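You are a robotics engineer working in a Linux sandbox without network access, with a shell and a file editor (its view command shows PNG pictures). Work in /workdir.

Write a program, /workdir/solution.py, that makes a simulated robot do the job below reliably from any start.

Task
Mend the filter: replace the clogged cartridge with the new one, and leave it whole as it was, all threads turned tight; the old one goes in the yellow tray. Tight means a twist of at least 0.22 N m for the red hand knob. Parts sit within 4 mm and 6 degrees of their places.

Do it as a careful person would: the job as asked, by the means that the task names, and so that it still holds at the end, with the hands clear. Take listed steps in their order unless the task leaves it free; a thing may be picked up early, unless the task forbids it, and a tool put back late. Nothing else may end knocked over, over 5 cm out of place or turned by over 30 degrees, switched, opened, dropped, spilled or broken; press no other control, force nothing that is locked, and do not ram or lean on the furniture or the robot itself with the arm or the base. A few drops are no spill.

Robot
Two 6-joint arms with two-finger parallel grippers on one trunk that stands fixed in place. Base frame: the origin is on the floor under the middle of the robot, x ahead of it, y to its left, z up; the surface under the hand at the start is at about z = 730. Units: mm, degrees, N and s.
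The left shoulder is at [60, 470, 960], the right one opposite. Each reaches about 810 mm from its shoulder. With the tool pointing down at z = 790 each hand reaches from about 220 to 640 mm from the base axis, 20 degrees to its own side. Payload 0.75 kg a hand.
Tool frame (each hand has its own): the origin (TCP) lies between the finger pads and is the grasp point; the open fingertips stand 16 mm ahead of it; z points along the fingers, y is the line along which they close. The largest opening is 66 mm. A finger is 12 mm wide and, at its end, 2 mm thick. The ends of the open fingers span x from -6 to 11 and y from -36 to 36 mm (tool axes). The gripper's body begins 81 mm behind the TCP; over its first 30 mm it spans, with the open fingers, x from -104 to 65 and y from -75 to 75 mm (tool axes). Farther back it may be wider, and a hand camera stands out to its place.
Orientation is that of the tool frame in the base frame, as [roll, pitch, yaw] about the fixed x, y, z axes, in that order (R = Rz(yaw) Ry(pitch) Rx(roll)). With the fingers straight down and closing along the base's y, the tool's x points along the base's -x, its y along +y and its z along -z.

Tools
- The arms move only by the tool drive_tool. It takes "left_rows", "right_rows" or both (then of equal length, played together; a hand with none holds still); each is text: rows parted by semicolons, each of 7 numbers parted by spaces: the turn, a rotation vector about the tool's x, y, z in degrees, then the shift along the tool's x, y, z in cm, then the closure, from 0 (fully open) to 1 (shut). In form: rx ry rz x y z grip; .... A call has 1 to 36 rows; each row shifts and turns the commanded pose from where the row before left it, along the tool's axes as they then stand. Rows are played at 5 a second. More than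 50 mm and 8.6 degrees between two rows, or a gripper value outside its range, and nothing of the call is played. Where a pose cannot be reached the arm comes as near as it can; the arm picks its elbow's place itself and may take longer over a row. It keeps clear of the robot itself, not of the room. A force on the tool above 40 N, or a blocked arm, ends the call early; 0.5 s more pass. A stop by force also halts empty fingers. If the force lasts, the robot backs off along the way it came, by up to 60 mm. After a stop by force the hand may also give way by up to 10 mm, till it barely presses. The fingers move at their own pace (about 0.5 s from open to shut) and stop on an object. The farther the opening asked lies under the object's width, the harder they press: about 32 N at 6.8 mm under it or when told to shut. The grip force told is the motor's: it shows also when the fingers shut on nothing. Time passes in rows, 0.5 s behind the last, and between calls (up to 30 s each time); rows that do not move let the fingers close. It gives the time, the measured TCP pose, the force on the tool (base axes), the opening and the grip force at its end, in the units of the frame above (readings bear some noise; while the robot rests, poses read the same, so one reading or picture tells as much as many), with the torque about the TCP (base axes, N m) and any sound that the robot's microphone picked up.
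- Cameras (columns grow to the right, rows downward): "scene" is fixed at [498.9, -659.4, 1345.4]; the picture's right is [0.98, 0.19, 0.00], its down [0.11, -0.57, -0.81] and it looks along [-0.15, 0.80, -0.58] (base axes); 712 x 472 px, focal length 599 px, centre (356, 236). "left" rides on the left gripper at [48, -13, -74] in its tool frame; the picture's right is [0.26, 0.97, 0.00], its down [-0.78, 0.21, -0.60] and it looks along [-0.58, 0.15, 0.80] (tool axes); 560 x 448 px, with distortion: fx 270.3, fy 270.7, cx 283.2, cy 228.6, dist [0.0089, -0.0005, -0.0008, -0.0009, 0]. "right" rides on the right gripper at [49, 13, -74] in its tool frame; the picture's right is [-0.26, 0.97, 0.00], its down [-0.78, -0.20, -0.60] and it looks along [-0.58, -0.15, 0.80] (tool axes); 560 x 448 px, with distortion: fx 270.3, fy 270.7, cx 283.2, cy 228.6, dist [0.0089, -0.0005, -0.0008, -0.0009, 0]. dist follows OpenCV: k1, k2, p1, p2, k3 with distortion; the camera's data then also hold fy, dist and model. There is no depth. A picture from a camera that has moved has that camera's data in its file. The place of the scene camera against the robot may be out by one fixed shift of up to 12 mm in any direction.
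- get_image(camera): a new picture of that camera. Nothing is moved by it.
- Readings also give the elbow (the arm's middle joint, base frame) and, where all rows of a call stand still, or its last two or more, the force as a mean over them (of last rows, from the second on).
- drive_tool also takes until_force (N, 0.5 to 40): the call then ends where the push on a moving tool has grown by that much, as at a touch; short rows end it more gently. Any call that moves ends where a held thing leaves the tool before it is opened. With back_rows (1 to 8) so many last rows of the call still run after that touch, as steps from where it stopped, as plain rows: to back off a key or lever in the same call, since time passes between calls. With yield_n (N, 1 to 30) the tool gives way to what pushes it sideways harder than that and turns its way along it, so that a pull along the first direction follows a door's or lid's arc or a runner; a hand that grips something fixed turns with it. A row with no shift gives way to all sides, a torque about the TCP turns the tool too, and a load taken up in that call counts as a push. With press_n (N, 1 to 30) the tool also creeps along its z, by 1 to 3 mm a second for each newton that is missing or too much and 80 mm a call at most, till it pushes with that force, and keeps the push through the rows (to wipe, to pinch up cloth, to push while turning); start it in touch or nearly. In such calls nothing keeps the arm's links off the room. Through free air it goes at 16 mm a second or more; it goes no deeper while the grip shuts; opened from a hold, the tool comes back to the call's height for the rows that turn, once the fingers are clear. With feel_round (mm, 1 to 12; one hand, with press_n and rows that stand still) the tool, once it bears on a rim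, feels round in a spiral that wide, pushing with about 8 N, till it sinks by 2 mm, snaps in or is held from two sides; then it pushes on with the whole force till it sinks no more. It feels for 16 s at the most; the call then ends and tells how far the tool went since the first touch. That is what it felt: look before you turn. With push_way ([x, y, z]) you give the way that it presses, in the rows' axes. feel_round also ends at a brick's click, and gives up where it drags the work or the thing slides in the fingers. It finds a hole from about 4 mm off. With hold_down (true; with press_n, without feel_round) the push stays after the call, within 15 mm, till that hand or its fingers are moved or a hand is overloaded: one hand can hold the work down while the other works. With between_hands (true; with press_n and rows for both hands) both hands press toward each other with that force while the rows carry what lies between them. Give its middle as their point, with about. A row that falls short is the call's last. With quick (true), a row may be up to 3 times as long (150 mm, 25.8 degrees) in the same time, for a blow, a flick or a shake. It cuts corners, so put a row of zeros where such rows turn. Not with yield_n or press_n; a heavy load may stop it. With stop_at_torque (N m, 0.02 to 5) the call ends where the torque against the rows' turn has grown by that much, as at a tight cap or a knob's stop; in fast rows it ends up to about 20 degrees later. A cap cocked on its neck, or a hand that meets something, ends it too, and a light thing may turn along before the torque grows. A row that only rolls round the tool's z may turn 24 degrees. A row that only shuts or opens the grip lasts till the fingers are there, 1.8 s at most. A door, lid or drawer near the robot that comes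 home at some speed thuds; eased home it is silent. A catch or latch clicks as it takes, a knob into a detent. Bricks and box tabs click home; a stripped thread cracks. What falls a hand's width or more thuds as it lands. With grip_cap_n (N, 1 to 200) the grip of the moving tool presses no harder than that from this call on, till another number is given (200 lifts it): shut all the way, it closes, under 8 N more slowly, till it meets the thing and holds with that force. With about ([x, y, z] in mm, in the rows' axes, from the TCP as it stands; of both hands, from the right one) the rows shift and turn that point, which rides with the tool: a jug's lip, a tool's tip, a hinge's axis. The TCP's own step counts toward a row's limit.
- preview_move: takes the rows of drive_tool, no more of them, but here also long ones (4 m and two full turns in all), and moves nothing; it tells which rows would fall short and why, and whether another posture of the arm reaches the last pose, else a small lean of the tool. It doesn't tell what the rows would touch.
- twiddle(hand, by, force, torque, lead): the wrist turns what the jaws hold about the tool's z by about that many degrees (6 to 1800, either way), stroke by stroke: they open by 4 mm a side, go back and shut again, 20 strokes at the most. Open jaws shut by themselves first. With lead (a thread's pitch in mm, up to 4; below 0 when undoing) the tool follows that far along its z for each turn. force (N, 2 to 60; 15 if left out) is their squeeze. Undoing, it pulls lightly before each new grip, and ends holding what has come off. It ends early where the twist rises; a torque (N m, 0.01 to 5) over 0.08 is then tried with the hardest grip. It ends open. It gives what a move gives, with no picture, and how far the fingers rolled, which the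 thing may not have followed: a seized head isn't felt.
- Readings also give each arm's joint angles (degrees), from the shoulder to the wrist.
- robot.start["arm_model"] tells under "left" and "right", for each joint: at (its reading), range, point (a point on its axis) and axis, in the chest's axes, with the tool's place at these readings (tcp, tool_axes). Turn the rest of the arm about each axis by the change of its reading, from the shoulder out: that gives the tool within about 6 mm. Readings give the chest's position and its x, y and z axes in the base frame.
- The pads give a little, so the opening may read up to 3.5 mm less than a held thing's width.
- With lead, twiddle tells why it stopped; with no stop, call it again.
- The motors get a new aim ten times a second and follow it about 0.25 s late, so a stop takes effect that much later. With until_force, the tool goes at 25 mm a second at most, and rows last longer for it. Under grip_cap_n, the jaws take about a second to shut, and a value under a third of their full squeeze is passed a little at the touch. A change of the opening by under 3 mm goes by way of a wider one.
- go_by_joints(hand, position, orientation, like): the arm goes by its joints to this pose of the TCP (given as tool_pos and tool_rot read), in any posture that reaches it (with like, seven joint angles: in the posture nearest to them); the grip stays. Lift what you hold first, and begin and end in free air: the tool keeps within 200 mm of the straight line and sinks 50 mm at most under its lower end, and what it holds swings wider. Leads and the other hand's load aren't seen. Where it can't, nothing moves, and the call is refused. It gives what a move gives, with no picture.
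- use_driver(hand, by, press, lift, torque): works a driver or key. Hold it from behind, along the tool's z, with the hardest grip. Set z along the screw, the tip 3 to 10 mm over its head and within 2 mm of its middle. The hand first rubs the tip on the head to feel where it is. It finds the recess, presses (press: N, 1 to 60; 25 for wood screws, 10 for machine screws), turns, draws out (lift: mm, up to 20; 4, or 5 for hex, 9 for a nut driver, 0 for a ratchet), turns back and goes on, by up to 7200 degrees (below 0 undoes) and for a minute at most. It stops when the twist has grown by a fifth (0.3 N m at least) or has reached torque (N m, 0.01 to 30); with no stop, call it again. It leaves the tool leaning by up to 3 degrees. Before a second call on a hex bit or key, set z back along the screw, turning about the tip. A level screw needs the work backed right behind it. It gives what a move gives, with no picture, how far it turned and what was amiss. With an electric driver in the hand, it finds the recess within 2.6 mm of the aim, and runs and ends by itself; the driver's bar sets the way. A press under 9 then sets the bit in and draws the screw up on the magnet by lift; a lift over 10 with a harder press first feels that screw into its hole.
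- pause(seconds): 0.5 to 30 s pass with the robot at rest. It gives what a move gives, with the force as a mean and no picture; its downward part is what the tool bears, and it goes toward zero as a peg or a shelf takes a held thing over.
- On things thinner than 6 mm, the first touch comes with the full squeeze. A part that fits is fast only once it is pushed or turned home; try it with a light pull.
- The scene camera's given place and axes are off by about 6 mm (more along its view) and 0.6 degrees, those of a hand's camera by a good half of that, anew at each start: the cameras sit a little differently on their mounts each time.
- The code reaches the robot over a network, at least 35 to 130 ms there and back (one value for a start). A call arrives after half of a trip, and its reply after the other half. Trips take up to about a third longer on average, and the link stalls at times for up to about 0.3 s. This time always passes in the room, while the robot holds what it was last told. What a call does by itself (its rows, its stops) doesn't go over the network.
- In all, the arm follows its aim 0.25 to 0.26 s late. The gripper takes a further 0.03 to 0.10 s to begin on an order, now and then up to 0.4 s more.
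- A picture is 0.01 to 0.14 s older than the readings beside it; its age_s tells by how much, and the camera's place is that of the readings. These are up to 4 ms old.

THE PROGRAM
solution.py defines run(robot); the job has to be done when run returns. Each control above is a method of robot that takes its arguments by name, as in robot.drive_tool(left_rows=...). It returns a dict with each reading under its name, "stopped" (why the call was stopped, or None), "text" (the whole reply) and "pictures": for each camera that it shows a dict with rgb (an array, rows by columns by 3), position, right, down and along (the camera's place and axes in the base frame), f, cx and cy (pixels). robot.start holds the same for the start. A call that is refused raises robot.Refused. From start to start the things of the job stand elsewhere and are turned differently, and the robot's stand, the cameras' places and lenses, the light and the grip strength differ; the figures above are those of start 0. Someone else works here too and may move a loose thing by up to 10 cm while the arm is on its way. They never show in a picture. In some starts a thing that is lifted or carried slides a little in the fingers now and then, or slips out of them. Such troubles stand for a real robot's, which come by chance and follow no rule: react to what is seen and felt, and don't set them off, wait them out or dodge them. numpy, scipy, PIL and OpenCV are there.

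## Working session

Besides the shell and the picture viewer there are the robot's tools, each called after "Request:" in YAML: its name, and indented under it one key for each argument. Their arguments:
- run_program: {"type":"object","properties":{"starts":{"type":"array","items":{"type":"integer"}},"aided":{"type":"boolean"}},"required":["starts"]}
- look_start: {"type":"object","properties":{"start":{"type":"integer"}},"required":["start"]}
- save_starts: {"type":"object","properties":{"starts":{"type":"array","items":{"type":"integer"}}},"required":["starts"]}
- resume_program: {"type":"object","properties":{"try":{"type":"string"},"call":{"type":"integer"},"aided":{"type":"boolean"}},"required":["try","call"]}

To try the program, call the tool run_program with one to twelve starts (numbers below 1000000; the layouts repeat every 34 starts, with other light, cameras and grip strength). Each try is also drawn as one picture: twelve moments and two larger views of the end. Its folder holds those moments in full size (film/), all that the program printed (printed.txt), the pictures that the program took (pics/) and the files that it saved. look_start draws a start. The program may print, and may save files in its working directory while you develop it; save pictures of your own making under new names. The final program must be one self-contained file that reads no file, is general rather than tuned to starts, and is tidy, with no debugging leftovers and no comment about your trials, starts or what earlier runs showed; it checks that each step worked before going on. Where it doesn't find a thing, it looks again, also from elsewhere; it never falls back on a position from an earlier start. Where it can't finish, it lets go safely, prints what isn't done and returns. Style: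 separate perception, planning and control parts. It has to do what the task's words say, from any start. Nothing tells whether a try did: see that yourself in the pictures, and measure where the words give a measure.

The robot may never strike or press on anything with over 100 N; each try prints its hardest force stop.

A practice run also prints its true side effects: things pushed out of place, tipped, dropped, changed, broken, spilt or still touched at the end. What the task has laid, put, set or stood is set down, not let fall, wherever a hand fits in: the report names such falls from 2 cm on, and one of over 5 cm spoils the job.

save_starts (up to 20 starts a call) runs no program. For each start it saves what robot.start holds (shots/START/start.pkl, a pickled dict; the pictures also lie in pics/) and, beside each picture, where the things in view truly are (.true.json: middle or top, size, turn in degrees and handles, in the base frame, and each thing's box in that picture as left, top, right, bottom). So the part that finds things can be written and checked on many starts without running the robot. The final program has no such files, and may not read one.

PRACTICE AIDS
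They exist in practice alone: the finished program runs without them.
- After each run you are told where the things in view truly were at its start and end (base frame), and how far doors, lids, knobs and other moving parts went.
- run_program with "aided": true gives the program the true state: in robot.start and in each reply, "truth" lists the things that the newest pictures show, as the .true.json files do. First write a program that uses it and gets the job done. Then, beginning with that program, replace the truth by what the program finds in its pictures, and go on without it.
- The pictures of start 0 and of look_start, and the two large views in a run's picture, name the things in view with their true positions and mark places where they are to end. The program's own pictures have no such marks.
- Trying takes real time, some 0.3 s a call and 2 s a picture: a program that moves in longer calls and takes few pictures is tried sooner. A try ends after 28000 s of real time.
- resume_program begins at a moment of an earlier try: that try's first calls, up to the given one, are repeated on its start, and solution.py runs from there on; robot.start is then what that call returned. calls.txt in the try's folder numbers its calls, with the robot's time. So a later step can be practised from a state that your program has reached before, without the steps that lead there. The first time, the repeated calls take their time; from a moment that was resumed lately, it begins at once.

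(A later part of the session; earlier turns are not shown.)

```bash
cd /workdir && cat src/e_plan.py
```

```text
# ======================================================================================
# Planning: grasps, free places and routes
# ======================================================================================

WRIST_LENGTH = 200.0                    # from the wrist's centre to the grasp point
EASY_REACH, FULL_REACH = 555.0, 602.0   # from the shoulder to the wrist's centre
EASY_ROLL, FULL_ROLL = 158.0, 171.0     # of the last joint, either way
NARROW = 11.0                           # how much wider than a part the fingers open in a narrow place
OVER_STUD = STUD_TOP + 14               # a part's foot at this height is clear of the stud

FAR = 2000.0
FIXED_BOXES = np.array([                # each by its lowest and its highest corner
    [(WALL_X, -FAR, 0), (FAR, FAR, FAR)],
    [(-FAR, -FAR, 0), (FAR, FAR, BENCH_Z - 3)],
    [(BOARD[0], -BOARD[2], 0), (BOARD[1], BOARD[2], BOARD_Z - 3)],
    [(0, 505, 0), (FAR, FAR, 1000)],    # the leaflets that stand on the benches to the left and right
    [(0, -FAR, 0), (FAR, -685, 1000)],
])

# A tool pose, the part's pose in the tool frame, and how far the fingers are open.
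Plan = namedtuple("Plan", "cost pose hold opening", defaults=(None, FULL_OPENING))


@lru_cache
def hand_points(opening):
    """Points on the outside of the hand, in the tool frame."""
    points = []
    for side in (-1, 1):
        for back in range(0, 91, 15):
            far, near = finger_corners(side, opening, back)
            points += [far, near, (far[0], near[1], far[2]), (near[0], far[1], far[2])]
    points += [(x, y, z) for x in (-27, 2, 32) for y in np.linspace(-75, 75, 7) for z in (-81, -105)]
    points += [(x, y, z) for x in np.linspace(-104, 65, 8) for y in (-28, 0, 28) for z in (-75, -130)]
    points += [(x, y, -62) for x in (35, 65) for y in (-30, 0, 30)]
    points += [50 * level(angle) - back * EZ for angle in range(0, 360, 45) for back in (150, 200, 245)]
    return np.array(points, float)


def outline_points(part):
    ring = np.array([level(angle) for angle in range(0, 360, 30)] + [np.zeros(3)])
    return np.vstack([radius * ring + z * EZ for radius, height in part.bulk for z in (0, height / 2, height)])


def clearance(scene, points, without=None):
    """The least distance from the points to the furniture and the things on it."""
    boxes = [*FIXED_BOXES, ((-FAR, -FAR, 0), (scene.stand[0], FAR, scene.stand[2]))]
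    gaps = [np.maximum(low - points, points - high).max(-1) for low, high in boxes]
    nipples = scene.pot @ Pose((0, NIPPLE_END, NIPPLE_Z), turn(90 * EX))
    drums = [(scene.pot, 82, PLATE[2]), (scene.pot, *POT_BODY), (scene.pot, 5, STUD_TOP), (nipples, 9, 2 * NIPPLE_END)]
    drums += [(part.pose, *size) for part in scene.parts if part is not without and part.pose for size in part.bulk]
    for pose, radius, height in drums:
        local = pose.inverse()(points)
        gaps.append(np.maximum(norm(local[..., :2]) - radius, abs(local[..., 2] - height / 2) - height / 2))
    outside, z = (abs(scene.tray.inverse()(points)[..., :2]) - TRAY[:2]).max(-1), points[..., 2]
    gaps += [np.maximum(abs(outside + 2) - 2, z - BOARD_Z - TRAY[2]), np.maximum(outside, z - TRAY_FLOOR + 3)]
    return float(np.min(gaps))


def opening_to_let_go(scene, arm):
    """Wide, unless the fingers would then meet something beside the held part."""
    narrow = arm.part.width + NARROW
    rooms = [clearance(scene, arm.pose(hand_points(opening)), arm.part) for opening in (narrow, FULL_OPENING)]
    return narrow if rooms[1] < min(rooms[0] - 2, 5) else FULL_OPENING


def hold_for(part, lean, grip=None):
    """How an upright part sits in a tool that leans by this much toward where its camera faces."""
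    return Pose((grip or part.grip) * EZ, turn(-lean * EY) @ UPSIDE_DOWN).inverse()


def hover_height(part, upright=True):
    """How far above its grasp the fingertips are well over a part."""
    return 30 + (part.height - part.grip if upright else part.radius)


def raised(pose, height):
    """The tool pose moved up in the plane between its fingers."""
    closing = pose.R[:, 1]
    return pose.shifted(height * unit(EZ - closing[2] * closing))


def aligned(pose, hold, place, step=0):
    """The tool pose, turned least from this one, at which a part with this hold is at the place.

    The part's spin about its axis is free, or free by multiples of `step`.
    """
    R = turn_onto(pose.R @ hold.axis, place.axis) @ pose.R
    if step:
        R = turn(place.axis * wrapped(rotvec(place.R @ (R @ hold.R).T) @ place.axis, step)) @ R
    return Pose(place.p - R @ hold.p, R)


def wrist_distance(arm, pose):
    """How far the wrist's centre is from the shoulder."""
    return norm(arm.in_base(pose)(-WRIST_LENGTH * EZ) - arm.kinematics.shoulder)


def to_shoulder(arm, point):
    """The level way from a point to the arm's shoulder."""
    return (arm.kinematics.shoulder - arm.kit(point)) * (1, 1, 0)


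def slanted(scene, arm, part, place, pivot):
    """The place as the hand has to treat it.

    The knob is turned with the hand upright. On the stud that can be just out of reach, and the
    hand leans outward by a few degrees, about the point at height `pivot` on the knob's axis.
    """
    if part is not scene.knob or not scene.over_stud(place):
        return place
    highest = Pose(scene.on_stud(part.seat + part.grip + hover_height(part)).p, UPSIDE_DOWN)
    lean = np.clip(np.degrees((wrist_distance(arm, highest) - FULL_REACH + 1.5) / WRIST_LENGTH), 0, 8)
    tip = turn(lean * np.cross(EZ, unit(to_shoulder(arm, place.p))))
    return Pose(place(pivot * EZ), tip @ place.R) @ Pose(-pivot * EZ)


def grasp_place(scene, arm, part):
    return slanted(scene, arm, part, part.pose, part.grip)


def cheapest(plans):
    return min(filter(None, plans), key=lambda plan: plan.cost, default=None)


def plan_reach(scene, arm, part, place, hold, rise, step=10, narrow=False):
    """The easiest tool pose with a part, held like this, at the place and `rise` above it; or None.

    The part may be spun about its axis by multiples of `step`. In a narrow place the fingers
    open only a little and may come close to other things.
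    """
    opening, least_room = (part.width + NARROW, 0) if narrow else (FULL_OPENING, 6)
    rated, drop = [], 6 if part and arm.part is part else 0     # a deep hold brings the fingertips down first
    for spin in range(0, 360, step):
        pose = place.spun(spin) @ hold.inverse()
        reach = max(wrist_distance(arm, pose), wrist_distance(arm, raised(pose, rise)))
        if reach < FULL_REACH and pose.axis[2] < -0.2:
            room = clearance(scene, raised(pose, drop)(hand_points(opening)), part)
            if room > least_room:
                flat_view, askew = max(0, 0.6 + pose.R[2] @ arm.camera.mount.axis), abs(pose.R[2, 1])
                cost = 0.02 * reach + max(0, reach - EASY_REACH) + 3 * max(0, 25 - room) + 40 * flat_view + 100 * askew
                rated.append(Plan(cost, pose, hold, opening))
    best = None
    for plan in sorted(rated, key=lambda entry: entry.cost):
        if best and plan.cost > best.cost:
            break
        q, miss = arm.solve(plan.pose)
        inside = (abs(q - arm.kinematics.limits.T) > 7).all() and abs(q[ROLL]) < EASY_ROLL
        if miss < 1 and inside and q[WRIST] > 15 and abs(q[FOREARM]) < 100:
            extra = 0.015 * abs(q[ROLL] - arm.joints[ROLL]) + max(0, 35 - q[WRIST])
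            best = cheapest([best, plan._replace(cost=plan.cost + extra)])
    return best


def plan_grasp(scene, arm, part):
    """The grasp on an upright part with which it can be fitted, or None."""
    if not part.upright:
        return None
    rise = max(hover_height(part), (OVER_STUD - part.seat) * part.fitted)
    return plan_reach(scene, arm, part, grasp_place(scene, arm, part), hold_for(part, part.lean), rise, part.step or 10)


def plan_view(scene, arm, target, unlike=None):
    """A tool pose from which the camera sees a point clear of the fingers and of the pot, or None.

    unlike: a place from which the point has been seen already.
    """
    sight, plans = arm.camera.mount(vec(0, -70, 310)), []
    for lean, spin in product((-20, 0, 20), range(0, 360, 30)):
        place, hold = Pose(target).spun(spin), Pose(sight, UPSIDE_DOWN @ turn(lean * EY))
        eye = (place @ hold.inverse())(arm.camera.mount.p)
        if unlike is None or angle_between(eye - target, unlike - target) > 25:
            plan = plan_reach(scene, arm, None, place, hold, 0, 360)
            hidden = behind_cylinder(target[None], eye, scene.pot.p, POT_BODY[0] + 15, STUD_TOP - 20)[0]
            plans.append(plan and plan._replace(cost=plan.cost + 100 * hidden))
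    return cheapest(plans)


def can_stand(hold):
    """Whether a part that is held like this can be stood on its foot."""
    return hold.axis[2] < -0.3 and hold.inverse()(hand_points(FULL_OPENING))[:, 2].min() > -2


def squared(pose):
    """The pose spun about its axis until its y is level."""
    across = unit(np.cross(EZ, pose.axis) + 1e-3 * EY)
    return Pose(pose.p, np.column_stack([np.cross(across, pose.axis), across, pose.axis]))


def possible_holds(part):
    """The ways to hold a loose part, each with a cost; the most useful for standing it up come first."""
    tilt, holds = angle_between(part.pose.axis, EZ), []
    grips = [part.grip]
    if not part.upright:
        grips.append(part.height - part.grip if part.reversible else (part.head.low + part.head.high) / 2)
    for lean, grip, back in product((part.lean, *range(-170, 181, 10)), grips, (0, 6, 11)):
        if abs(abs(lean) - tilt) < 65:
            hold = hold_for(part, lean, grip).shifted(back * EZ)
            cost = abs(lean - part.lean) if part.upright else abs(abs(lean) - tilt / 2)
            holds.append((cost + 5 * back + 100 * (not can_stand(hold)) + 0.3 * (part.grip - grip), hold))
    return sorted(holds, key=lambda entry: entry[0])


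def plan_any_grasp(scene, arm, part):
    """A grasp with which a loose part can be stood upright elsewhere, or at least laid better; or None."""
    place, best = part.pose if part.upright else squared(part.pose), None
    for narrow, (cost, hold) in product((False, True), possible_holds(part)):
        if best is None or cost + 300 * narrow < best.cost - 10:
            plan = plan_reach(scene, arm, part, place, hold, hover_height(part, part.upright), part.step or 10, narrow)
            best = cheapest([best, plan and plan._replace(cost=plan.cost + cost + 300 * narrow)])
    return best


def resting_poses(part, spot, tilt):
    """The ways in which a part can rest with this tilt and its middle over a spot."""
    for heading in range(0, 360, 30) if tilt % 180 else [0]:
        R = turn(heading * EZ) @ turn(tilt * EY)
        yield Pose(spot + dict(part.rests)[tilt] * EZ - R[:, 2] * (1, 1, 0) * part.height / 2, R)


def free_spot(scene, part, users, spared=(), tilt=0):
    """The best free place for a part to rest with this tilt, or None.

    users: the arms that have to reach it, each with the holds of which one will do.
    spared: other parts, each with a place kept for it.
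    """
    radius, step = (np.hypot(part.radius, part.height / 2), 20) if tilt else (part.radius, 10)
    spots = np.pad(grid((180, step), (400, step)), ((0, 0), (0, 1)))
    on_bench = (abs(spots[:, :2]) < (-BENCH_EDGE_X - radius - 10, BENCH_END - radius)).all(1)
    spots = spots[on_board(spots, radius + 4 if tilt else min(radius, 30) + 4) | (~on_board(spots, -radius - 8) & on_bench)]
    spots[:, 2] = np.where(on_board(spots), BOARD_Z, BENCH_Z)
    room = [norm(np.maximum(abs(pose.inverse()(spots)[:, :2]) - half, 0))
            for pose, half in ((scene.pot, (PLATE[0], NIPPLE_END)), (scene.tray, TRAY[:2]))]
    for other in scene.parts:
        if other is not part and other.pose is not None and not other.fitted:
            room.append(norm(spots[:, :2] - other.middle[:2]) - (other.radius if other.upright else other.height / 1.7) - 10)
    room += [norm(spots - place.p) - other.radius - 10 for other, place in spared if place]
    room = np.min(room, axis=0) - radius
    distance = np.array([norm(to_shoulder(arm, spots)) for arm, _ in users])
    cost = 2 * np.maximum(0, 30 - room) + 0.05 * norm(spots - scene.pot.p) + 60 * ~on_board(spots)
    cost += np.maximum(0, spots[:, 0] - BOARD[1])
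    cost += 0.5 * np.maximum(0, distance.max(0) - 540) + np.maximum(0, 330 - distance.min(0))
    best, rise = None, hover_height(part, not tilt)
    for k in [k for k in np.argsort(cost) if room[k] > 6 and distance[:, k].max() < 680]:
        if best and cost[k] > best.cost - (40 if tilt else 11):
            break
        for place in resting_poses(part, spots[k], tilt):
            plans = (cheapest(plan_reach(scene, arm, part, place, hold, rise, 180 if tilt % 180 else 20) for hold in holds)
                     for arm, holds in users)
            plans = list(takewhile(bool, plans))
            if len(plans) == len(users):
                best = cheapest([best, Plan(cost[k] + max(plan.cost for plan in plans), place)])
    return best and best.pose


def better_rest(scene, arm, taker):
    """A free place where the held part rests nearer to upright, or can be grasped better next time; or None."""
    part = arm.part
    if can_stand(arm.hold):
        for user, leans in ((taker, [part.lean]), (arm, [part.lean]), (taker, [-40, 40])):
            place = free_spot(scene, part, [(arm, [arm.hold]), (user, [hold_for(part, lean) for lean in leans])])
            if place:
                return place
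    own = arm.hold.spun(bearing(arm.hold.R[1]) - 90)
    for tilt, _ in part.rests[1:]:
        if abs(angle_between(own.axis, -EZ) - tilt) < 65:
            holds = [hold_for(part, lean * max(tilt - 45, 25)).shifted(6 * EZ) for lean in (-1, 1)]
            place = free_spot(scene, part, [(arm, [own]), (arm, holds)], tilt=tilt)
            if place:
                return place
    return None


def within_reach(arm, pose):
    """The pose, drawn in toward the shoulder as far as needed."""
    inward = unit(to_shoulder(arm, pose.p))
    for _ in range(3):
        pose = pose.shifted(inward * max(0, wrist_distance(arm, pose) - FULL_REACH + 1))
    return pose


def route(scene, arm, goal):
    """Joint angles that lead to the goal, over everything in the way; a held part is kept low as far as it can be."""
    points = hand_points(round(arm.width))
    if arm.part:
        points = np.vstack([points, arm.hold(outline_points(arm.part))])
    start, end = arm.pose, arm.solve(goal)[0]
    needed = min(20, *(clearance(scene, pose(points), arm.part) - 3 for pose in (start, goal)))

    def corner(share, z, back=0):
        q = arm.joints + share * (end - arm.joints)
        pose = arm.pose_at(q)
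        return arm.solve(within_reach(arm, pose.shifted((-back, 0, z - pose.p[2]))), q)[0]

    def room(path):
        return clearance(scene, np.array([arm.pose_at(q)(points) for q in path]), arm.part)

    def free_until(shares, z):
        return [shares[0], *takewhile(lambda share: room([corner(share, z)]) >= needed + 5, shares[1:])][-1]

    first, last, shares = start.p[2], goal.p[2], np.linspace(0, 1, 21)
    spans = [(0, 1)]
    if arm.part:
        spans.insert(0, (free_until(shares, first) if first < last + 25 else 0,
                         free_until(shares[::-1], last) if last < first + 25 else 1))
    ways = ([corner(rise, first), corner(rise, z, back), corner(sink, z, back), corner(sink, last)]
            for (rise, sink), back, z in product(spans, (0, 70), np.arange(max(first, last), 1130, 20)) if rise < sink)
    best = None
    for corners in chain([[]] if arm.part is None or abs(last - first) < 25 else [], ways, [[]]):
        path = joint_path(arm, [arm.joints, *corners, end])
        if room(path) >= needed:
            return path
        if best is None or room(path) > best[0]:
            best = room(path), path
    if best[0] < min(needed, 5) - 3:
        raise Trouble("there is no free way for the arm")
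    return best[1]


def eased(count):
    """The shares of a way that is gone in about `count` rows, slowly at both ends."""
    pace = np.ones(count) if count < 2 else np.r_[0.4, np.ones(count - 1), 0.45, 0.2]
    return np.cumsum(pace) / pace.sum()


def joint_path(arm, corners, speed=36):
    """Joint angles that lead through the corners, leaving out those that lie close to the next or the first."""
    def apart(a, b):
        return abs(a - b).max() > 0.7

    inner = [a for a, b in zip(corners[1:], corners[2:]) if apart(a, b) and apart(a, corners[0])]
    path = []
    for a, b in zip([corners[0], *inner], [*inner, corners[-1]]):
        J = arm.kinematics.velocities((a + b) / 2)[1]
        count = int(max(norm(J[3:] @ (b - a)) / speed, norm(J[:3] @ (b - a)) / 7.5)) + 1
        path += [a + share * (b - a) for share in eased(count)]
    return path


def straight_path(arm, goal, speed):
    """Joint angles along the straight line to a pose, `speed` mm a row."""
    start, path, q = arm.pose, [], arm.joints
    twist = start.twist_to(goal)
    for share in eased(int(max(norm(twist[3:]) / speed, norm(twist[:3]) / 6)) + 1):
        q = arm.solve(start.nudged(twist * share), q)[0]
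        path.append(q)
    return path


def with_roll(arm, pose, roll):
    """The tool pose spun so that the last joint stands at this angle."""
    return pose.spun(arm.solve(pose)[0][ROLL] - roll)
```

```bash
cd /workdir && cat src/f_control.py
```

```text
# ======================================================================================
# Control: one arm
# ======================================================================================

JOINT_SAG = vec(0, -0.9, 0.2, 0, -0.2, 0)             # how far a joint at rest trails its aim
JOINT_SLACK = vec(0.1, 1.05, 0.36, 0.1, 0.17, 0.15)   # how much farther when it has to move
JOINT_DOUBT, TOOL_DOUBT = spread(1.5, 2, 3, 3.5, 3.5, 3.5), 6.0
KIT_DOUBT = spread(0.4, 0.4, 0.4, 15, 15, 2)
FIRM_GRIP, LIGHT_GRIP = 32, 14          # a light grip lets the turning knob wobble, so the pot is not rocked
SQUEEZE = 11                            # the firm grip needs an opening this far under a part's width


class Slipped(Trouble):
    """The held part has left the fingers."""


class Arm:
    """Moves one hand to poses in the kit frame.

    Each joint's reading is off by a fixed angle, and the hand beyond that by a slowly changing
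    turn and shift; every picture of the hand's camera refines both. Sag and friction are
    learnt and made up joint by joint.
    """

    def __init__(self, robot, side, scene):
        self.robot, self.side, self.scene = robot, side, scene
        self.kinematics = Kinematics(robot.start, side)
        self.sag, self.slack = JOINT_SAG.copy(), JOINT_SLACK.copy()
        self.opening = FULL_OPENING
        self.part = self.hold = None
        self._take(robot.start)
        self.place_kit(Pose())
        self.aim = self.looked_from = self.joints
        self.camera = HandCamera(self.read.inverse() @ Picture(robot.start["pictures"][side]).told)

    def place_kit(self, kit):
        """Takes the kit frame to be roughly at this pose in the base frame."""
        shifts = self.kinematics.velocities(self.joints)[1][3:] / TOOL_DOUBT
        self.kit, self.offsets, self.error = kit, np.zeros(6), np.zeros(6)
        self.covariance = block_diag(np.linalg.inv(np.linalg.inv(JOINT_DOUBT) + shifts.T @ shifts), KIT_DOUBT)

    def _take(self, reply):
        def reading(name):
            return np.array(reply[f"{self.side}_{name}"], float)

        self.read = Pose(reading("tool_pos"), Rotation.from_euler("xyz", reading("tool_rot"), degrees=True).as_matrix())
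        self.joints, _ = self.kinematics.inverse(self.read, self.kinematics.angles(reading("joint angles")))
        self.width, self.force, self.torque = float(reading("width")), reading("force"), reading("torque")

    def pose_at(self, q):
        """The tool's true pose in the kit frame at these readings."""
        return (self.kit.inverse() @ self.kinematics.forward(q + self.offsets)).nudged(self.error)

    def in_base(self, pose):
        return self.kit @ pose.nudged(-self.error)

    @property
    def pose(self):
        return self.pose_at(self.joints)

    @property
    def held_pose(self):
        return self.pose @ self.hold

    @property
    def twist(self):
        """The torque that the held thing sets against being screwed in."""
        return float(-self.torque @ self.read.axis)

    def solve(self, pose, seed=None):
        """The joint angles for a pose and their miss; given a seed, the last joint stays on its side."""
        q, miss = self.kinematics.inverse(self.in_base(pose), (self.joints if seed is None else seed) + self.offsets)
        q -= self.offsets
        if seed is not None:
            q[ROLL] = seed[ROLL] + wrapped(q[ROLL] - seed[ROLL])
        q[ROLL] = np.clip(q[ROLL], -FULL_ROLL, FULL_ROLL)
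        return q, miss

    def _play(self, steps, grip=FIRM_GRIP, **options):
        """Plays rows, each a turn and a shift in mm along the tool's axes; tells whether they all ran."""
        closure = 1 - self.opening / FULL_OPENING
        for first in range(0, len(steps), 36):
            rows = "; ".join(" ".join(f"{value:.4f}" for value in (*step[:3], *(step[3:] / 10), closure))
                             for step in steps[first:first + 36])
            reply = self.robot.drive_tool(**{f"{self.side}_rows": rows}, grip_cap_n=grip, **options)
            self._take(reply)
            ended = reply["stopped"] or "out of reach" in reply["text"]
            if ended:
                self.aim = self.joints if reply["stopped"] else self.joints + self.sag
                break
        if self.part and (self.width < self.opening + 3 or "left the tool" in reply["text"]):
            part, self.part = self.part, None
            if not part.fitted:
                part.pose, part.fallen = self.pose @ self.hold, True
            raise Slipped(f"the {part.name} slipped out of the fingers")
        return not ended

    def _steps(self, aims):
        """The rows that lead through the joint aims."""
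        steps = []
        for aim in aims:
            a, b = self.kinematics.forward(self.aim), self.kinematics.forward(aim)
            twist = a.twist_to(b)
            count = int(max(norm(twist[3:]) / 48, norm(twist[:3]) / 8.4)) + 1
            poses = [a.nudged(twist * k / count) for k in range(count + 1)]
            steps += [np.r_[rotvec(c.R.T @ d.R), c.R.T @ (d.p - c.p)] for c, d in zip(poses, poses[1:])]
            self.aim = aim
        return steps

    def follow(self, path, free=True, **options):
        """Drives through a list of joint angles. A free move ends with the joints eased off."""
        start, reached, way, aims = self.joints, self.joints, np.zeros(6), []
        for q in path:
            moves = abs(q - reached) > 0.04
            way, reached = np.where(moves, np.sign(q - reached), way), np.where(moves, q, reached)
            aims.append(np.where(way != 0, reached + self.sag + way * self.slack, self.aim))
        aims += [aims[-1]] * 2 + [aims[-1] - way * self.slack] * free
        done = self._play(self._steps(aims), **options)
        miss, far = (self.joints - reached) * abs(way), abs(reached - start) > 3
        if done and free and abs(miss).max() < 4:
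            self.sag = self.sag - np.where(far, 0.7, 0.45) * miss
            change = -np.where(far, 0.1, 0.2) * way * np.clip(miss, -0.6, 0.6)
            self.slack = np.clip(self.slack + change, 0.3 * JOINT_SLACK, 2.5 * JOINT_SLACK)
        return done

    def ease_off(self):
        """Ends any push or pull."""
        self._play(self._steps([self.joints + self.sag]))

    def travel(self, goal):
        if not self.follow(route(self.scene, self, goal)):
            raise Trouble("the arm was stopped on its way")

    def move(self, goal, speed=20, **options):
        return self.follow(straight_path(self, goal, speed), **options)

    def descend(self, goal, speed, **options):
        """Moves down to a pose from straight above it."""
        above = raised(goal, self.pose.p[2] - goal.p[2])
        if norm(above.p - self.pose.p) > 4:
            self.move(above)
        self.move(goal, speed, **options)

    def settle(self, goal, point=(0, 0, 0), across=0.8, height=2.5):
        """Closes in on a nearby pose; the last millimetres of a point of the tool are left to the wrist."""
        for _ in range(6):
            off, q = goal(point) - self.pose(point), self.joints.copy()
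            if norm(off[:2]) > 3 or abs(off[2]) > height or norm(self.pose.twist_to(goal)[:3]) > 1.2:
                q = self.solve(goal, q)[0]
            elif norm(off[:2]) > across:
                q[FOREARM:ROLL] += np.linalg.solve(self.kinematics.velocities(q, point)[1][3:5, FOREARM:ROLL], off[:2])
            else:
                break
            self.follow([q])

    def lifted(self, height, q=None):
        """The joint angles with the hand lifted by the shoulder alone, which keeps its aim best."""
        q = (self.joints if q is None else q).copy()
        q[SHOULDER] += height / self.kinematics.velocities(q)[1][5, SHOULDER]
        return q

    def above(self, goal, height):
        return self.pose_at(self.lifted(height, self.solve(goal, self.joints)[0]))

    def lift(self, height, **options):
        count = int(abs(height) / 4) + 1
        return self.follow([self.lifted(height * (k + 1) / count) for k in range(count)], **options)

    def roll_to(self, angle, speed=23, **options):
        """Turns the last joint alone, `speed` degrees a row."""
        way = angle - self.aim[ROLL]
        count = int(abs(way) / speed) + 1
        self.aim = np.r_[self.aim[:ROLL], angle]
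        return self._play([vec(0, 0, -way / count, 0, 0, 0)] * count + [np.zeros(6)], **options)

    def open(self, width=FULL_OPENING):
        if self.part:
            self.part.pose, self.part.fallen = self.held_pose, False
        self.part, self.opening = None, width
        if abs(self.width - width) > 1:
            self._play([np.zeros(6)] * 2)

    def grip(self, part):
        """Shuts the fingers on a part that lies between them; tells whether they met it."""
        self.opening = part.width - SQUEEZE
        self._play([np.zeros(6)] * 3)
        if abs(self.width - part.width) > 5:
            return False
        hold = self.pose.inverse() @ part.pose
        pivot = hold.inverse().p * EZ
        centred = Pose(hold(pivot) * (1, 0, 1), turn_onto(hold.axis, unit(hold.axis * (1, 0, 1))) @ hold.R)
        self.part, self.hold = part, centred @ Pose(-pivot)
        return True

    def look(self, data=None):
        """Takes a picture, and corrects by it the poses of the hand, the pot and the held part."""
        picture = self.camera.prepare(data or self.robot.get_image(camera=self.side)["pictures"][self.side], self.width)
        if self.part:
            self.hold = self.camera.measure_hold(picture, self.part, self.hold) or self.hold
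        moved = abs(self.joints - self.looked_from)
        drift = min(norm(moved[:ROLL]) / 20 + moved[ROLL] / 400, 3)
        covariance = self.covariance + spread(*[0] * 6, *[0.06 + 0.3 * drift] * 3, *[0.2 + 1.0 * drift] * 3)
        effect = np.hstack([self.kinematics.velocities(self.joints + self.offsets)[1], np.eye(6)])
        prior = Estimate(self.pose, effect @ covariance @ effect.T)
        pot = Estimate(self.scene.pot, spread(0.01, 0.01, 1.5, 0.8, 0.8, 0.01))
        (tool, pot), (board, plate) = self.camera.locate(picture, prior, pot)
        picture.located = board.count + plate.count >= 28 and board.share > 0.35
        picture.board, picture.plate = board, plate
        if picture.located:
            gain = covariance @ effect.T @ np.linalg.inv(prior.covariance)
            self.offsets = self.offsets + gain[:6] @ prior.pose.twist_to(tool.pose)
            self.error = self.error + self.pose.twist_to(tool.pose)
            self.covariance = covariance - gain @ (prior.covariance - tool.covariance) @ gain.T
            self.looked_from = self.joints
            if plate.count >= 12:
                self.scene.move_pot(pot.pose)
        picture.camera = self.pose @ self.camera.mount
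        if picture.located:
            self.camera.balance(picture)
        return picture
```

```bash
cd /workdir && cat src/g_job.py
```

```text
# ======================================================================================
# Control: the job
# ======================================================================================

STAND_EDGE = vec(185, 0, 860)           # the upper front edge of the robot's base plate, base frame
PARKING = vec(300, 420, 1030)           # of the left hand, base frame
THREAD_LENGTH, LEAD_IN = 8.0, 3.0
PULL = 15.0                             # a lift that pulls with about as many N at what stays put
TIGHT, TIGHT_ENOUGH = 0.30, 0.25         # the twist aimed at, and the least that is accepted
STROKE_START, STROKE_END = 150.0, 165.0
RETRIES = 4
SURVEY = [vec(x, y, BOARD_Z) for y in (-220, -380, -60, 100, 260, 400) for x in (-80, 110)]
SEEK = [np.zeros(3)] * 2 + [level(angle) for angle in (0, 120, 240, 60, 180, 300)]


class Job:
    """The steps of the repair. The near arm works at the pot; the other one passes cartridges on."""

    def __init__(self, robot):
        self.robot, self.scene = robot, Scene()
        self.arms = [Arm(robot, side, self.scene) for side in ("left", "right")]
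        self.near, self.parked = None, []
        self.handled = None                 # the part that was last reached for

    # ---- looking ---------------------------------------------------------------------

    def find_kit(self):
        data = self.robot.start["pictures"]
        for shift in (vec(-30, 0, 30), vec(0, 40, 0), vec(0, -80, 0)):
            pictures = self.locate_hands(data)
            if all(picture.located for picture in pictures):
                break
            for arm in self.arms:
                arm.move(arm.pose.shifted(shift))
            data = {name: self.robot.get_image(camera=name)["pictures"][name] for name in ("left", "right", "scene")}
        else:
            raise Trouble("the kit's board is not to be seen")
        origin = self.arms[0].kit.p - np.mean([arm.error[3:] for arm in self.arms], axis=0) * (1, 1, 0)
        for arm in self.arms:
            arm.kit, arm.error = Pose(origin), arm.error + np.r_[0, 0, 0, origin - arm.kit.p]
        self.scene.stand = STAND_EDGE - origin
        self.near = min(self.arms, key=lambda arm: norm(to_shoulder(arm, self.scene.pot.p)) + 20 * (arm.side == "left"))
        self.scene.find_tray(pictures[0])
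        self.search(self.scene.new, pictures[1])

    def locate_hands(self, data):
        pictures = [arm.camera.prepare(data[arm.side], arm.width) for arm in self.arms]
        origin = locate_kit(pictures + [Picture(data["scene"])])
        for arm in self.arms:
            arm.place_kit(Pose(origin))
        return [arm.look(data[arm.side]) for arm in self.arms]

    def view(self, target, unlike=None):
        """A picture of a point from above, by the empty hand that has it easiest; or None."""
        plans = {arm: plan_view(self.scene, arm, target, unlike) for arm in self.arms if arm.part is None}
        able = [arm for arm, plan in plans.items() if plan]
        if not able:
            return None
        arm = min(able, key=lambda arm: plans[arm].cost + 15 * (arm in self.parked))
        self.use(arm)
        arm.travel(plans[arm].pose)
        return arm.look()

    def search(self, part, picture):
        """Finds a part that may be anywhere: in this picture or in others, from where it was last outward."""
        scene = self.scene
        last = part.middle if part.pose else SURVEY[0]
        below = scene.on_stud(part.seat + part.grip).p if part.pose and scene.over_stud(part.pose) else vec(*last[:2], BOARD_Z)
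        targets = [below, *sorted([*SURVEY, scene.on_stud(STUD_TOP).p], key=lambda target: norm((target - last)[:2]))]
        for picture in filter(None, chain([picture], map(self.view, targets))):
            if part.fitted and scene.find(picture, part):
                return
            guesses = scene.sightings(picture, part)
            for _ in range(2):
                second = guesses and self.view(part.middle_at(guesses[0]), picture.camera.p)
                if not second:
                    break
                further = scene.sightings(second, part)
                if scene.confirm(picture, second, part, guesses + further):
                    return
                picture, guesses = second, further
        raise Trouble(f"the {part.name} is not to be seen")

    def locate(self, part, picture):
        """Finds a part; tells whether the picture showed it where it was expected."""
        expected = self.scene.find(picture, part)
        if not expected:
            self.search(part, picture)
        return expected

    # ---- handling --------------------------------------------------------------------

    def park(self, arm):
        if arm not in self.parked:
            place = arm.kit.inverse()(PARKING * (1, 1 if arm.side == "left" else -1, 1))
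            arm.travel(with_roll(arm, Pose(place, UPSIDE_DOWN), arm.joints[ROLL]))
            self.parked.append(arm)

    def use(self, arm):
        """Clears the bench for this arm."""
        self.park(self.arms[arm is self.arms[0]])
        self.parked = [other for other in self.parked if other is not arm]

    def pick(self, arm, part, plan):
        """Grips a part; tells whether it was still where the plan has it."""
        self.use(arm)
        self.handled = part
        arm.open(plan.opening)
        expected = part.pose
        arm.travel(raised(plan.pose, hover_height(part, part.upright)))
        if not self.locate(part, arm.look()):
            return False
        if norm(part.pose.p - expected.p) > 15 or angle_between(part.pose.axis, expected.axis) > 15:
            return False
        arm.descend(aligned(plan.pose, plan.hold, grasp_place(self.scene, arm, part), part.step), 12)
        self.scene.follow(arm.look(), part)
        self.close_on(arm, part, plan.hold)
        return True

    def close_on(self, arm, part, hold):
        goal = aligned(arm.pose, hold, grasp_place(self.scene, arm, part), part.step)
        if norm((goal.p - arm.pose.p) * (1, 1, 0.5)) > 12:
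            raise Trouble(f"the fingers did not get round the {part.name}")
        arm.settle(goal, across=1.5 if part.fitted else 2)
        if not arm.grip(part):
            raise Trouble(f"the fingers missed the {part.name}")

    def hover(self, arm, place):
        """Brings the held part over a place; gives the picture from there."""
        rise = hover_height(arm.part)
        plans = (plan_reach(self.scene, arm, arm.part, place, arm.hold, rise, narrow=narrow) for narrow in (False, True))
        plan = next(filter(None, plans), None)
        if plan is None:
            raise Trouble(f"the place for the {arm.part.name} is out of reach")
        arm.travel(raised(plan.pose, rise))
        return arm.look()

    def set_down(self, arm, place):
        """Puts the part that hovers over a place down on it; gives the picture after letting go."""
        part = arm.part
        arm.descend(aligned(arm.pose, arm.hold, place).shifted(-5 * EZ), 9, free=False)
        if arm.held_pose.p[2] > place.p[2] + 3:
            arm.lift(-min(arm.held_pose.p[2] - place.p[2] + 4, 10), free=False)
        if arm.held_pose.p[2] > place.p[2] + 10:
            raise Trouble(f"something is in the way of the {part.name}")
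        self.release(arm)
        part.pose = Pose((*part.pose.p[:2], place.p[2]), part.pose.R)
        picture = arm.look()
        self.locate(part, picture)
        if place.axis[2] > 0.9 and not part.upright:
            raise Trouble(f"the {part.name} does not stand where it was put")
        return picture

    def put(self, arm, place):
        if place is None:
            raise Trouble(f"there is no free place for the {arm.part.name}")
        self.hover(arm, place)
        self.set_down(arm, place)

    def stand_aside(self, arm, takers=(), spared=()):
        """Stands the held part on a free place, from which the takers can grasp it too."""
        part = arm.part
        users = [(arm, [arm.hold])] + [(taker, [hold_for(part, part.lean)]) for taker in takers]
        self.put(arm, free_spot(self.scene, part, users, spared) or free_spot(self.scene, part, users[:1]))

    def release(self, arm):
        """Opens the fingers and lifts them off the part."""
        height = hover_height(arm.part, arm.held_pose.axis[2] > 0.9) + 3 if arm.part else 40
        arm.open(opening_to_let_go(self.scene, arm) if arm.part else FULL_OPENING)
        arm.move(within_reach(arm, raised(arm.pose, height)))

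    def lift_off(self, arm):
        """Lifts the held part clear of what it stands on, or of the stud."""
        part = arm.part
        on_stud = norm((part.middle_at(arm.held_pose) - self.scene.pot.p)[:2]) < POT_BODY[0] + 5
        height = self.scene.on_stud(OVER_STUD).p[2] - arm.held_pose.p[2] if on_stud else 30
        goal = arm.pose.shifted(max(height, 0) * EZ)
        arm.move(goal, 14, free=not on_stud)
        if arm.pose.p[2] < goal.p[2] - 8:
            arm.move(goal.shifted(8 * EZ))
        if arm.pose.p[2] < goal.p[2] - 10:
            raise Trouble(f"the {part.name} does not come up")
        part.fitted = False

    def pass_on(self, part, taker):
        """Takes a loose part one step toward standing upright where the taker can grasp it."""
        arm = next((arm for arm in self.arms if arm.part is part), None)
        if arm is None:
            plans = {arm: plan_any_grasp(self.scene, arm, part) for arm in self.arms}
            if not any(plans.values()):
                raise Trouble(f"the {part.name} is out of reach")
            arm = min(filter(plans.get, self.arms), key=lambda arm: plans[arm].cost)
            if not self.pick(arm, part, plans[arm]):
                return
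            self.lift_off(arm)
        turned = part.end_for_end(arm.hold)
        place = None if part is self.scene.old and turned.axis[2] < arm.hold.axis[2] else better_rest(self.scene, arm, taker)
        if place is None and part.reversible:
            arm.hold = turned
            place = better_rest(self.scene, arm, taker)
        self.put(arm, place)

    def fetch(self, part, arm):
        """Ends with the part lifted in this arm's fingers, held so that it can be fitted."""
        for _ in range(8):
            if arm.part is part and angle_between(arm.hold.axis, hold_for(part, part.lean).axis) < 12:
                return
            plan = None if any(other.part is part for other in self.arms) else plan_grasp(self.scene, arm, part)
            if plan is None and part.fitted:
                raise Trouble(f"the {part.name} is out of reach")
            if plan is None:
                self.pass_on(part, arm)
            elif self.pick(arm, part, plan):
                if part.fitted and part is self.scene.knob:
                    self.unscrew(arm)
                self.lift_off(arm)
        raise Trouble(f"the {part.name} could not be picked up")

    # ---- the stud --------------------------------------------------------------------

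    def bring_over_stud(self, arm):
        part, scene = arm.part, self.scene
        for _ in range(3):
            over = slanted(scene, arm, part, scene.on_stud(OVER_STUD), part.bore)
            plan = plan_reach(scene, arm, part, Pose(scene.on_stud(part.seat).p, over.R), arm.hold, OVER_STUD - part.seat)
            if plan is None:
                raise Trouble("the stud is out of reach")
            pose = with_roll(arm, plan.pose, STROKE_END) if part is scene.knob else plan.pose
            arm.travel(aligned(pose, arm.hold, over))
            scene.find_pot(arm.look())
            if norm(scene.on_stud(OVER_STUD).p - over.p) < 10:
                return
        raise Trouble("the pot does not stay in its place")

    def thread_on(self, arm, offset, across, depth):
        """Lowers the held part to `depth` under the stud's tip, aiming off by `offset`; gives how far it has sunk."""
        part, scene = arm.part, self.scene
        entry = (STUD_TOP - part.bore) * EZ

        def ready(stud):
            place = slanted(scene, arm, part, stud.shifted(entry + offset), part.bore)
            return arm.above(aligned(arm.pose, arm.hold, place), 5)

        if abs(arm.held_pose.p[2] - BOARD_Z - entry[2] - 5) > 3:
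            arm.move(ready(scene.on_stud(0)), 12)
        arm.settle(ready(scene.find_stud(arm.look())), arm.hold(part.bore * EZ), across)
        arm.lift(BOARD_Z + entry[2] - depth - arm.held_pose.p[2], free=False)
        return BOARD_Z + entry[2] - arm.held_pose.p[2]

    def draw_off(self, arm):
        """Lifts the held part just over the stud's tip."""
        arm.lift(BOARD_Z + STUD_TOP - arm.part.bore + 5 - arm.held_pose.p[2])

    def fit(self, part):
        """Puts the cartridge or the hood over the stud and down on its seat."""
        arm, scene = self.near, self.scene
        if part.fitted and not part.fallen and abs(scene.rise(part)) < 3:
            return
        self.fetch(part, arm)
        self.bring_over_stud(arm)
        for offset in SEEK:
            if self.thread_on(arm, 3 * offset, across=1.2, depth=15) > 6:
                break
            self.draw_off(arm)
        else:
            raise Trouble(f"the {part.name} does not go over the stud")
        for lean in (0, 2, -2):
            seat = scene.on_stud(part.seat - 4)
            arm.move(aligned(arm.pose, arm.hold, Pose(seat.p, turn(lean * arm.pose.R[:, 1]))), 10, free=False)
            if scene.rise(part, arm.held_pose) < 4:
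                break
            arm.lift(10)
            arm.look()
        else:
            raise Trouble(f"the {part.name} does not go down on its seat")
        part.fitted = True
        self.release(arm)
        picture = arm.look()
        if not scene.find(picture, part) or not part.fitted or abs(scene.rise(part)) > 3:
            raise Trouble(f"the {part.name} does not sit right")
        scene.find_stud(picture)

    # ---- the knob's thread -----------------------------------------------------------

    def regrip(self, arm, roll):
        """Lets go of the knob on its stud, turns the hand to about this roll and grips again.

        Gives the twist that the empty hand reads after that turn: the friction of its joint.
        """
        knob = self.scene.knob
        hold = hold_for(knob, 0)
        arm.open(52)
        arm.roll_to(arm.solve(aligned(with_roll(arm, arm.pose, roll), hold, knob.pose, knob.step))[0][ROLL])
        friction = arm.twist
        if not self.scene.find(arm.look(), knob) or not knob.fitted:
            raise Trouble("the knob is not to be seen on its stud")
        self.close_on(arm, knob, hold)
        return friction

    def comes_free(self, arm):
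        """Pulls lightly at the knob."""
        before = self.scene.rise(arm.part, arm.held_pose)
        arm.lift(PULL, free=False)
        if self.scene.rise(arm.part, arm.held_pose) > min(before, THREAD_LENGTH) + PULL / 3:
            return True
        arm.ease_off()
        return False

    def unscrew(self, arm):
        knob = self.scene.knob
        for _ in range(14):
            if arm.joints[ROLL] > 0:
                self.regrip(arm, -STROKE_START)
            arm.roll_to(STROKE_END)
            if self.scene.rise(knob, arm.held_pose) > THREAD_LENGTH - 3 and self.comes_free(arm):
                return
        raise Trouble("the knob does not come off")

    def start_thread(self, arm):
        """Sets the held knob on the stud and gives it its first turn."""
        self.bring_over_stud(arm)
        least = 0
        for offset in SEEK:
            sunk = self.thread_on(arm, 1.8 * offset, across=0.7, depth=8)
            least = min(least, sunk)
            if least + 1.3 < sunk < LEAD_IN + 2.5:
                arm.roll_to(-STROKE_END, grip=LIGHT_GRIP)
                if not self.comes_free(arm):
                    arm.part.fitted = True
                    return
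            self.draw_off(arm)
            arm.roll_to(STROKE_END)
        self.lift_off(arm)
        self.stand_aside(arm)
        raise Trouble("the knob does not take the thread")

    def tighten(self, arm, friction):
        """Turns the seated knob on in small steps; tells whether it has become tight."""
        twists = [0.0]
        while len(twists) < 25 and arm.aim[ROLL] > 2 - FULL_ROLL:
            arm.roll_to(arm.aim[ROLL] - 2)
            twists.append(arm.twist - friction)
            if np.mean(twists[-2:]) > TIGHT or (len(twists) > 4 and max(twists) < 0.12):
                break
        means = np.convolve(twists, np.full(3, 1 / 3))
        return np.mean(twists[-2:]) > TIGHT or (len(twists) == 25 and means.max() > TIGHT_ENOUGH)

    def run_down(self, arm):
        """Turns the knob down its thread, stroke by stroke, and then tight."""
        frictions, rises = [], []
        for _ in range(16):
            frictions.append(-self.regrip(arm, STROKE_START))
            rises.append(self.scene.rise(self.scene.knob))
            if len(rises) > 3 and rises[-1] > max(3, rises[-4] - 1):
                self.unscrew(arm)
                self.lift_off(arm)
                raise Trouble("the knob does not run down its thread")
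            free = arm.roll_to(-STROKE_END, 23 if rises[-1] > 2.3 else 5, grip=LIGHT_GRIP, stop_at_torque=0.1)
            if not free and rises[-1] < 3 and self.tighten(arm, np.clip(np.mean(frictions), 0, 0.15)):
                return
        raise Trouble("the knob does not get tight")

    # ---- the steps -------------------------------------------------------------------

    def stand_up_new(self):
        """Stands a toppled new cartridge up while the mat is still clear, if it can be reached now."""
        new = self.scene.new
        for _ in range(5):
            if any(arm.part is new or (not new.upright and plan_any_grasp(self.scene, arm, new)) for arm in self.arms):
                self.pass_on(new, self.near)

    def spare_places(self, part):
        """The places that have to stay free when this part is put aside."""
        scene, spared = self.scene, []
        if part is not scene.old and (self.near is not self.arms[0] or not plan_grasp(scene, self.near, scene.new)):
            users = [(arm, [hold_for(scene.old, scene.old.lean)]) for arm in self.arms]
            spared.append((scene.old, free_spot(scene, scene.old, users)))
        if part is scene.knob:
            spared.append((scene.hood, free_spot(scene, scene.hood, [(self.near, [hold_for(scene.hood, scene.hood.lean)])], spared)))
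        return spared

    def take_off(self, part, takers=()):
        if part.fitted or part.fallen or self.near.part is part:
            self.fetch(part, self.near)
            self.stand_aside(self.near, takers, self.spare_places(part))

    def discard_old(self):
        old, scene, left = self.scene.old, self.scene, self.arms[0]
        if self.near is not left and (old.fitted or self.near.part is old):
            self.take_off(old, [left])
        again, old.fallen = old.fallen and plan_any_grasp(scene, left, old), False
        if again or left.part is old or not in_tray(old.middle, scene.tray, 15):
            self.fetch(old, left)
            for _ in range(3):
                place = Pose((*scene.tray.p[:2], TRAY_FLOOR))
                scene.find_tray(self.hover(left, place))
                if in_tray(place.p, scene.tray, old.radius + 15):
                    break
            scene.find_tray(self.set_down(left, place))
        if not in_tray(old.middle, scene.tray, 15):
            raise Trouble("the old cartridge is not in the tray")

    def screw_on_knob(self):
        arm, scene, knob = self.near, self.scene, self.scene.knob
        if knob.fitted:
            plan = plan_grasp(scene, arm, knob)
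            if plan is None or not self.pick(arm, knob, plan):
                raise Trouble("the knob could not be gripped")
            if self.comes_free(arm):
                self.lift_off(arm)
        if not knob.fitted:
            self.fetch(knob, arm)
            self.start_thread(arm)
        self.run_down(arm)
        self.release(arm)
        if not scene.find(arm.look(), knob) or not knob.fitted or scene.rise(knob) > 3:
            raise Trouble("the knob does not sit on the hood")

    def clear_hands(self):
        """Ends with both hands far from the things, if it can be with one camera on the filter."""
        if not self.view(self.scene.on_stud(STUD_TOP).p):
            for arm in self.arms:
                self.park(arm)

    def steps(self):
        scene = self.scene
        return [
            ("find the kit", self.find_kit),
            ("stand up the new cartridge", self.stand_up_new),
            ("take off the knob", lambda: self.take_off(scene.knob)),
            ("take off the hood", lambda: self.take_off(scene.hood)),
            ("put the old cartridge in the tray", self.discard_old),
            ("fit the new cartridge", lambda: self.fit(scene.new)),
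            ("fit the hood", lambda: self.fit(scene.hood)),
            ("screw on the knob", self.screw_on_knob),
            ("clear the hands", self.clear_hands),
        ]

    # ---- when a step fails -----------------------------------------------------------

    def come_clear(self):
        """Ends all pushing, and lifts the hands, with any loose part in them, clear of the things."""
        for arm in self.arms:
            if arm not in self.parked:
                arm.ease_off()
                if arm.part and not arm.part.fitted:
                    self.lift_off(arm)
                else:
                    self.release(arm)

    def recover(self):
        """Gets ready to try a step again."""
        if self.near is None:
            return
        self.come_clear()
        for arm in [arm for arm in self.arms if arm not in self.parked][:1]:
            picture = arm.look()
            self.scene.find_pot(picture)
            if self.handled and arm.part is None:
                self.locate(self.handled, picture)

    def give_up(self):
        """Stands down what is held and clears the hands, as far as that works."""
        actions = [self.come_clear]
        actions += [lambda arm=arm: arm.part and self.stand_aside(arm) for arm in self.arms]
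        actions += [lambda arm=arm: arm.part and self.lower_and_let_go(arm) for arm in self.arms]
        for action in [*actions, self.clear_hands] if self.near else []:
            attempt(self.robot, "letting go", action)

    def lower_and_let_go(self, arm):
        """Lowers the held part on whatever is under it and lets go."""
        arm.move(arm.pose.shifted((BENCH_Z - arm.held_pose.p[2]) * EZ), 5, until_force=12)
        self.release(arm)


def attempt(robot, name, *actions):
    """Does the actions one after another; tells whether they all worked."""
    try:
        for action in actions:
            action()
    except (Trouble, robot.Refused) as trouble:
        print(f"{name}: {trouble}")
        return False
    return True


def run(robot):
    job = Job(robot)
    steps = job.steps()
    for index, (name, step) in enumerate(steps):
        if not (attempt(robot, name, step) or any(attempt(robot, name, job.recover, step) for _ in range(RETRIES))):
            job.give_up()
            print("Not done:", "; ".join(name for name, _ in steps[index:]))
            return
    print("The filter is mended and the old cartridge is in the tray.")
```

```bash
cd /workdir && cat dev/vl.py dev/v.py dev/sm.sh dev/ed.py dev/mk.sh; cat dev/e4.py; ls; ls tries 2>/dev/null | tail -30
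```

```text
"""view logged looks with the model drawn in: vl.py run cols scale n1 n2 ..."""
exec(open('/workdir/dev/lib.py').read())
def P_(d): return d and Pose(d['p'],d['R'])
def looks(run): return {l['n']:l for l in loadlog(run)[1] if l['n'] or l['side']=='left'}
def pic_of(l,hold=True):
    cam=HandCamera(P_(l['mount'])); cam.gain=l['gain']; cam.finger_count=999
    p=cam.prepare(l['data'],l['width']); p.camera=P_(l['tool'])@cam.mount; sc=Scene(); sc.pot=P_(l['pot'])
    for part in sc.parts: part.pose=P_(l['parts'][part.name])
    held=next((q for q in sc.parts if q.name==l['part']),None)
    if held: held.pose=P_(l['tool'])@P_(l['hold'])
    return p,sc,cam,held
def overlay(l,S=1,plain=False,box=None):
    p,sc,cam,held=pic_of(l); eye=p.camera.p
    e=board_edges(eye)+pot_edges(sc.pot.inverse()(eye)).placed(sc.pot); vis=lambda pts: p.project(pts[p.camera.inverse()(pts)[:,2]>10])
    parts=[q.edges(q.pose.inverse()(eye)).placed(q.pose).points for q in sc.parts if q.pose is not None]
    return draw(p,[] if plain else [vis(e.points),vis(np.vstack(parts))],S=S,text=f"{l['n']} {l['side']} {l['part']}",box=box)
if __name__=='__main__':
    L=looks(sys.argv[1]); show([overlay(L[abs(int(n))],float(sys.argv[3]),n.startswith('-')) for n in sys.argv[4:]],int(sys.argv[2]))
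import sys; __name__='x'
exec(open('/workdir/dev/vl.py').read())
C={}; ims=[]
for a in sys.argv[3:]:
    r,n,*pl=a.split(':'); C[r]=C.get(r) or looks(r); l=C[r][int(n)]; ims.append(overlay(l,float(sys.argv[2]),bool(pl)))
show(ims,int(sys.argv[1]))
#!/bin/bash
# short trace: sm.sh run lo hi
awk -v a=${2:-0} -v b=${3:-9999} '$1>=a && $1<=b' /workdir/runs/$1/trace.txt | grep -E "== (pick|put|search|fit|take_off|disc|screw_on|stand_up)|sightings|confirm|find |!!!|DROP|Error|Traceback" | cut -c1-${4:-140}
def sub(f,a,b,n=1):
    f='/workdir/'+f; s=open(f).read(); assert s.count(a)>=1,(f,a); open(f,'w').write(s.replace(a,b) if n==0 else s.replace(a,b,n))
def cut(f,a,b,new):
    f='/workdir/'+f; s=open(f).read(); i=s.index(a); j=s.index(b,i) if b else len(s); open(f,'w').write(s[:i]+new+s[j:])
#!/bin/bash
cd /workdir; if [ $1 = e4.py ]; then cat src/*.py dev/rec.py dev/e4.py; else cat src/*.py dev/rec.py dev/e4.py dev/$1; fi > solution.py; python3 -m py_compile solution.py
_attempt=attempt
def attempt(robot,name,*actions):
    try:
        for action in actions: action()
    except (Trouble,robot.Refused) as e:
        REC.say(f'!!! {name}: {e}'); print(REC.n,f'{name}: {e}'); checkpoint(JOB,'trouble'); return False
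    checkpoint(JOB,name); return True
def go(job,first=0,last=99):
    global JOB
    JOB=job; robot=REC; steps=job.steps()
    try:
        for index,(name,step) in list(enumerate(steps))[first:last]:
            if not (attempt(robot,name,step) or any(attempt(robot,name,job.recover,step) for _ in range(RETRIES))):
                job.give_up(); print("Not done:", name); return
        print('DONE')
    except Exception: REC.say(traceback.format_exc()); print(traceback.format_exc()[-600:])
    finally: REC.save()
def run(robot):
    go(begin(robot))
__pycache__
dev
pics
runs
shots
solution.py
src
start0
```

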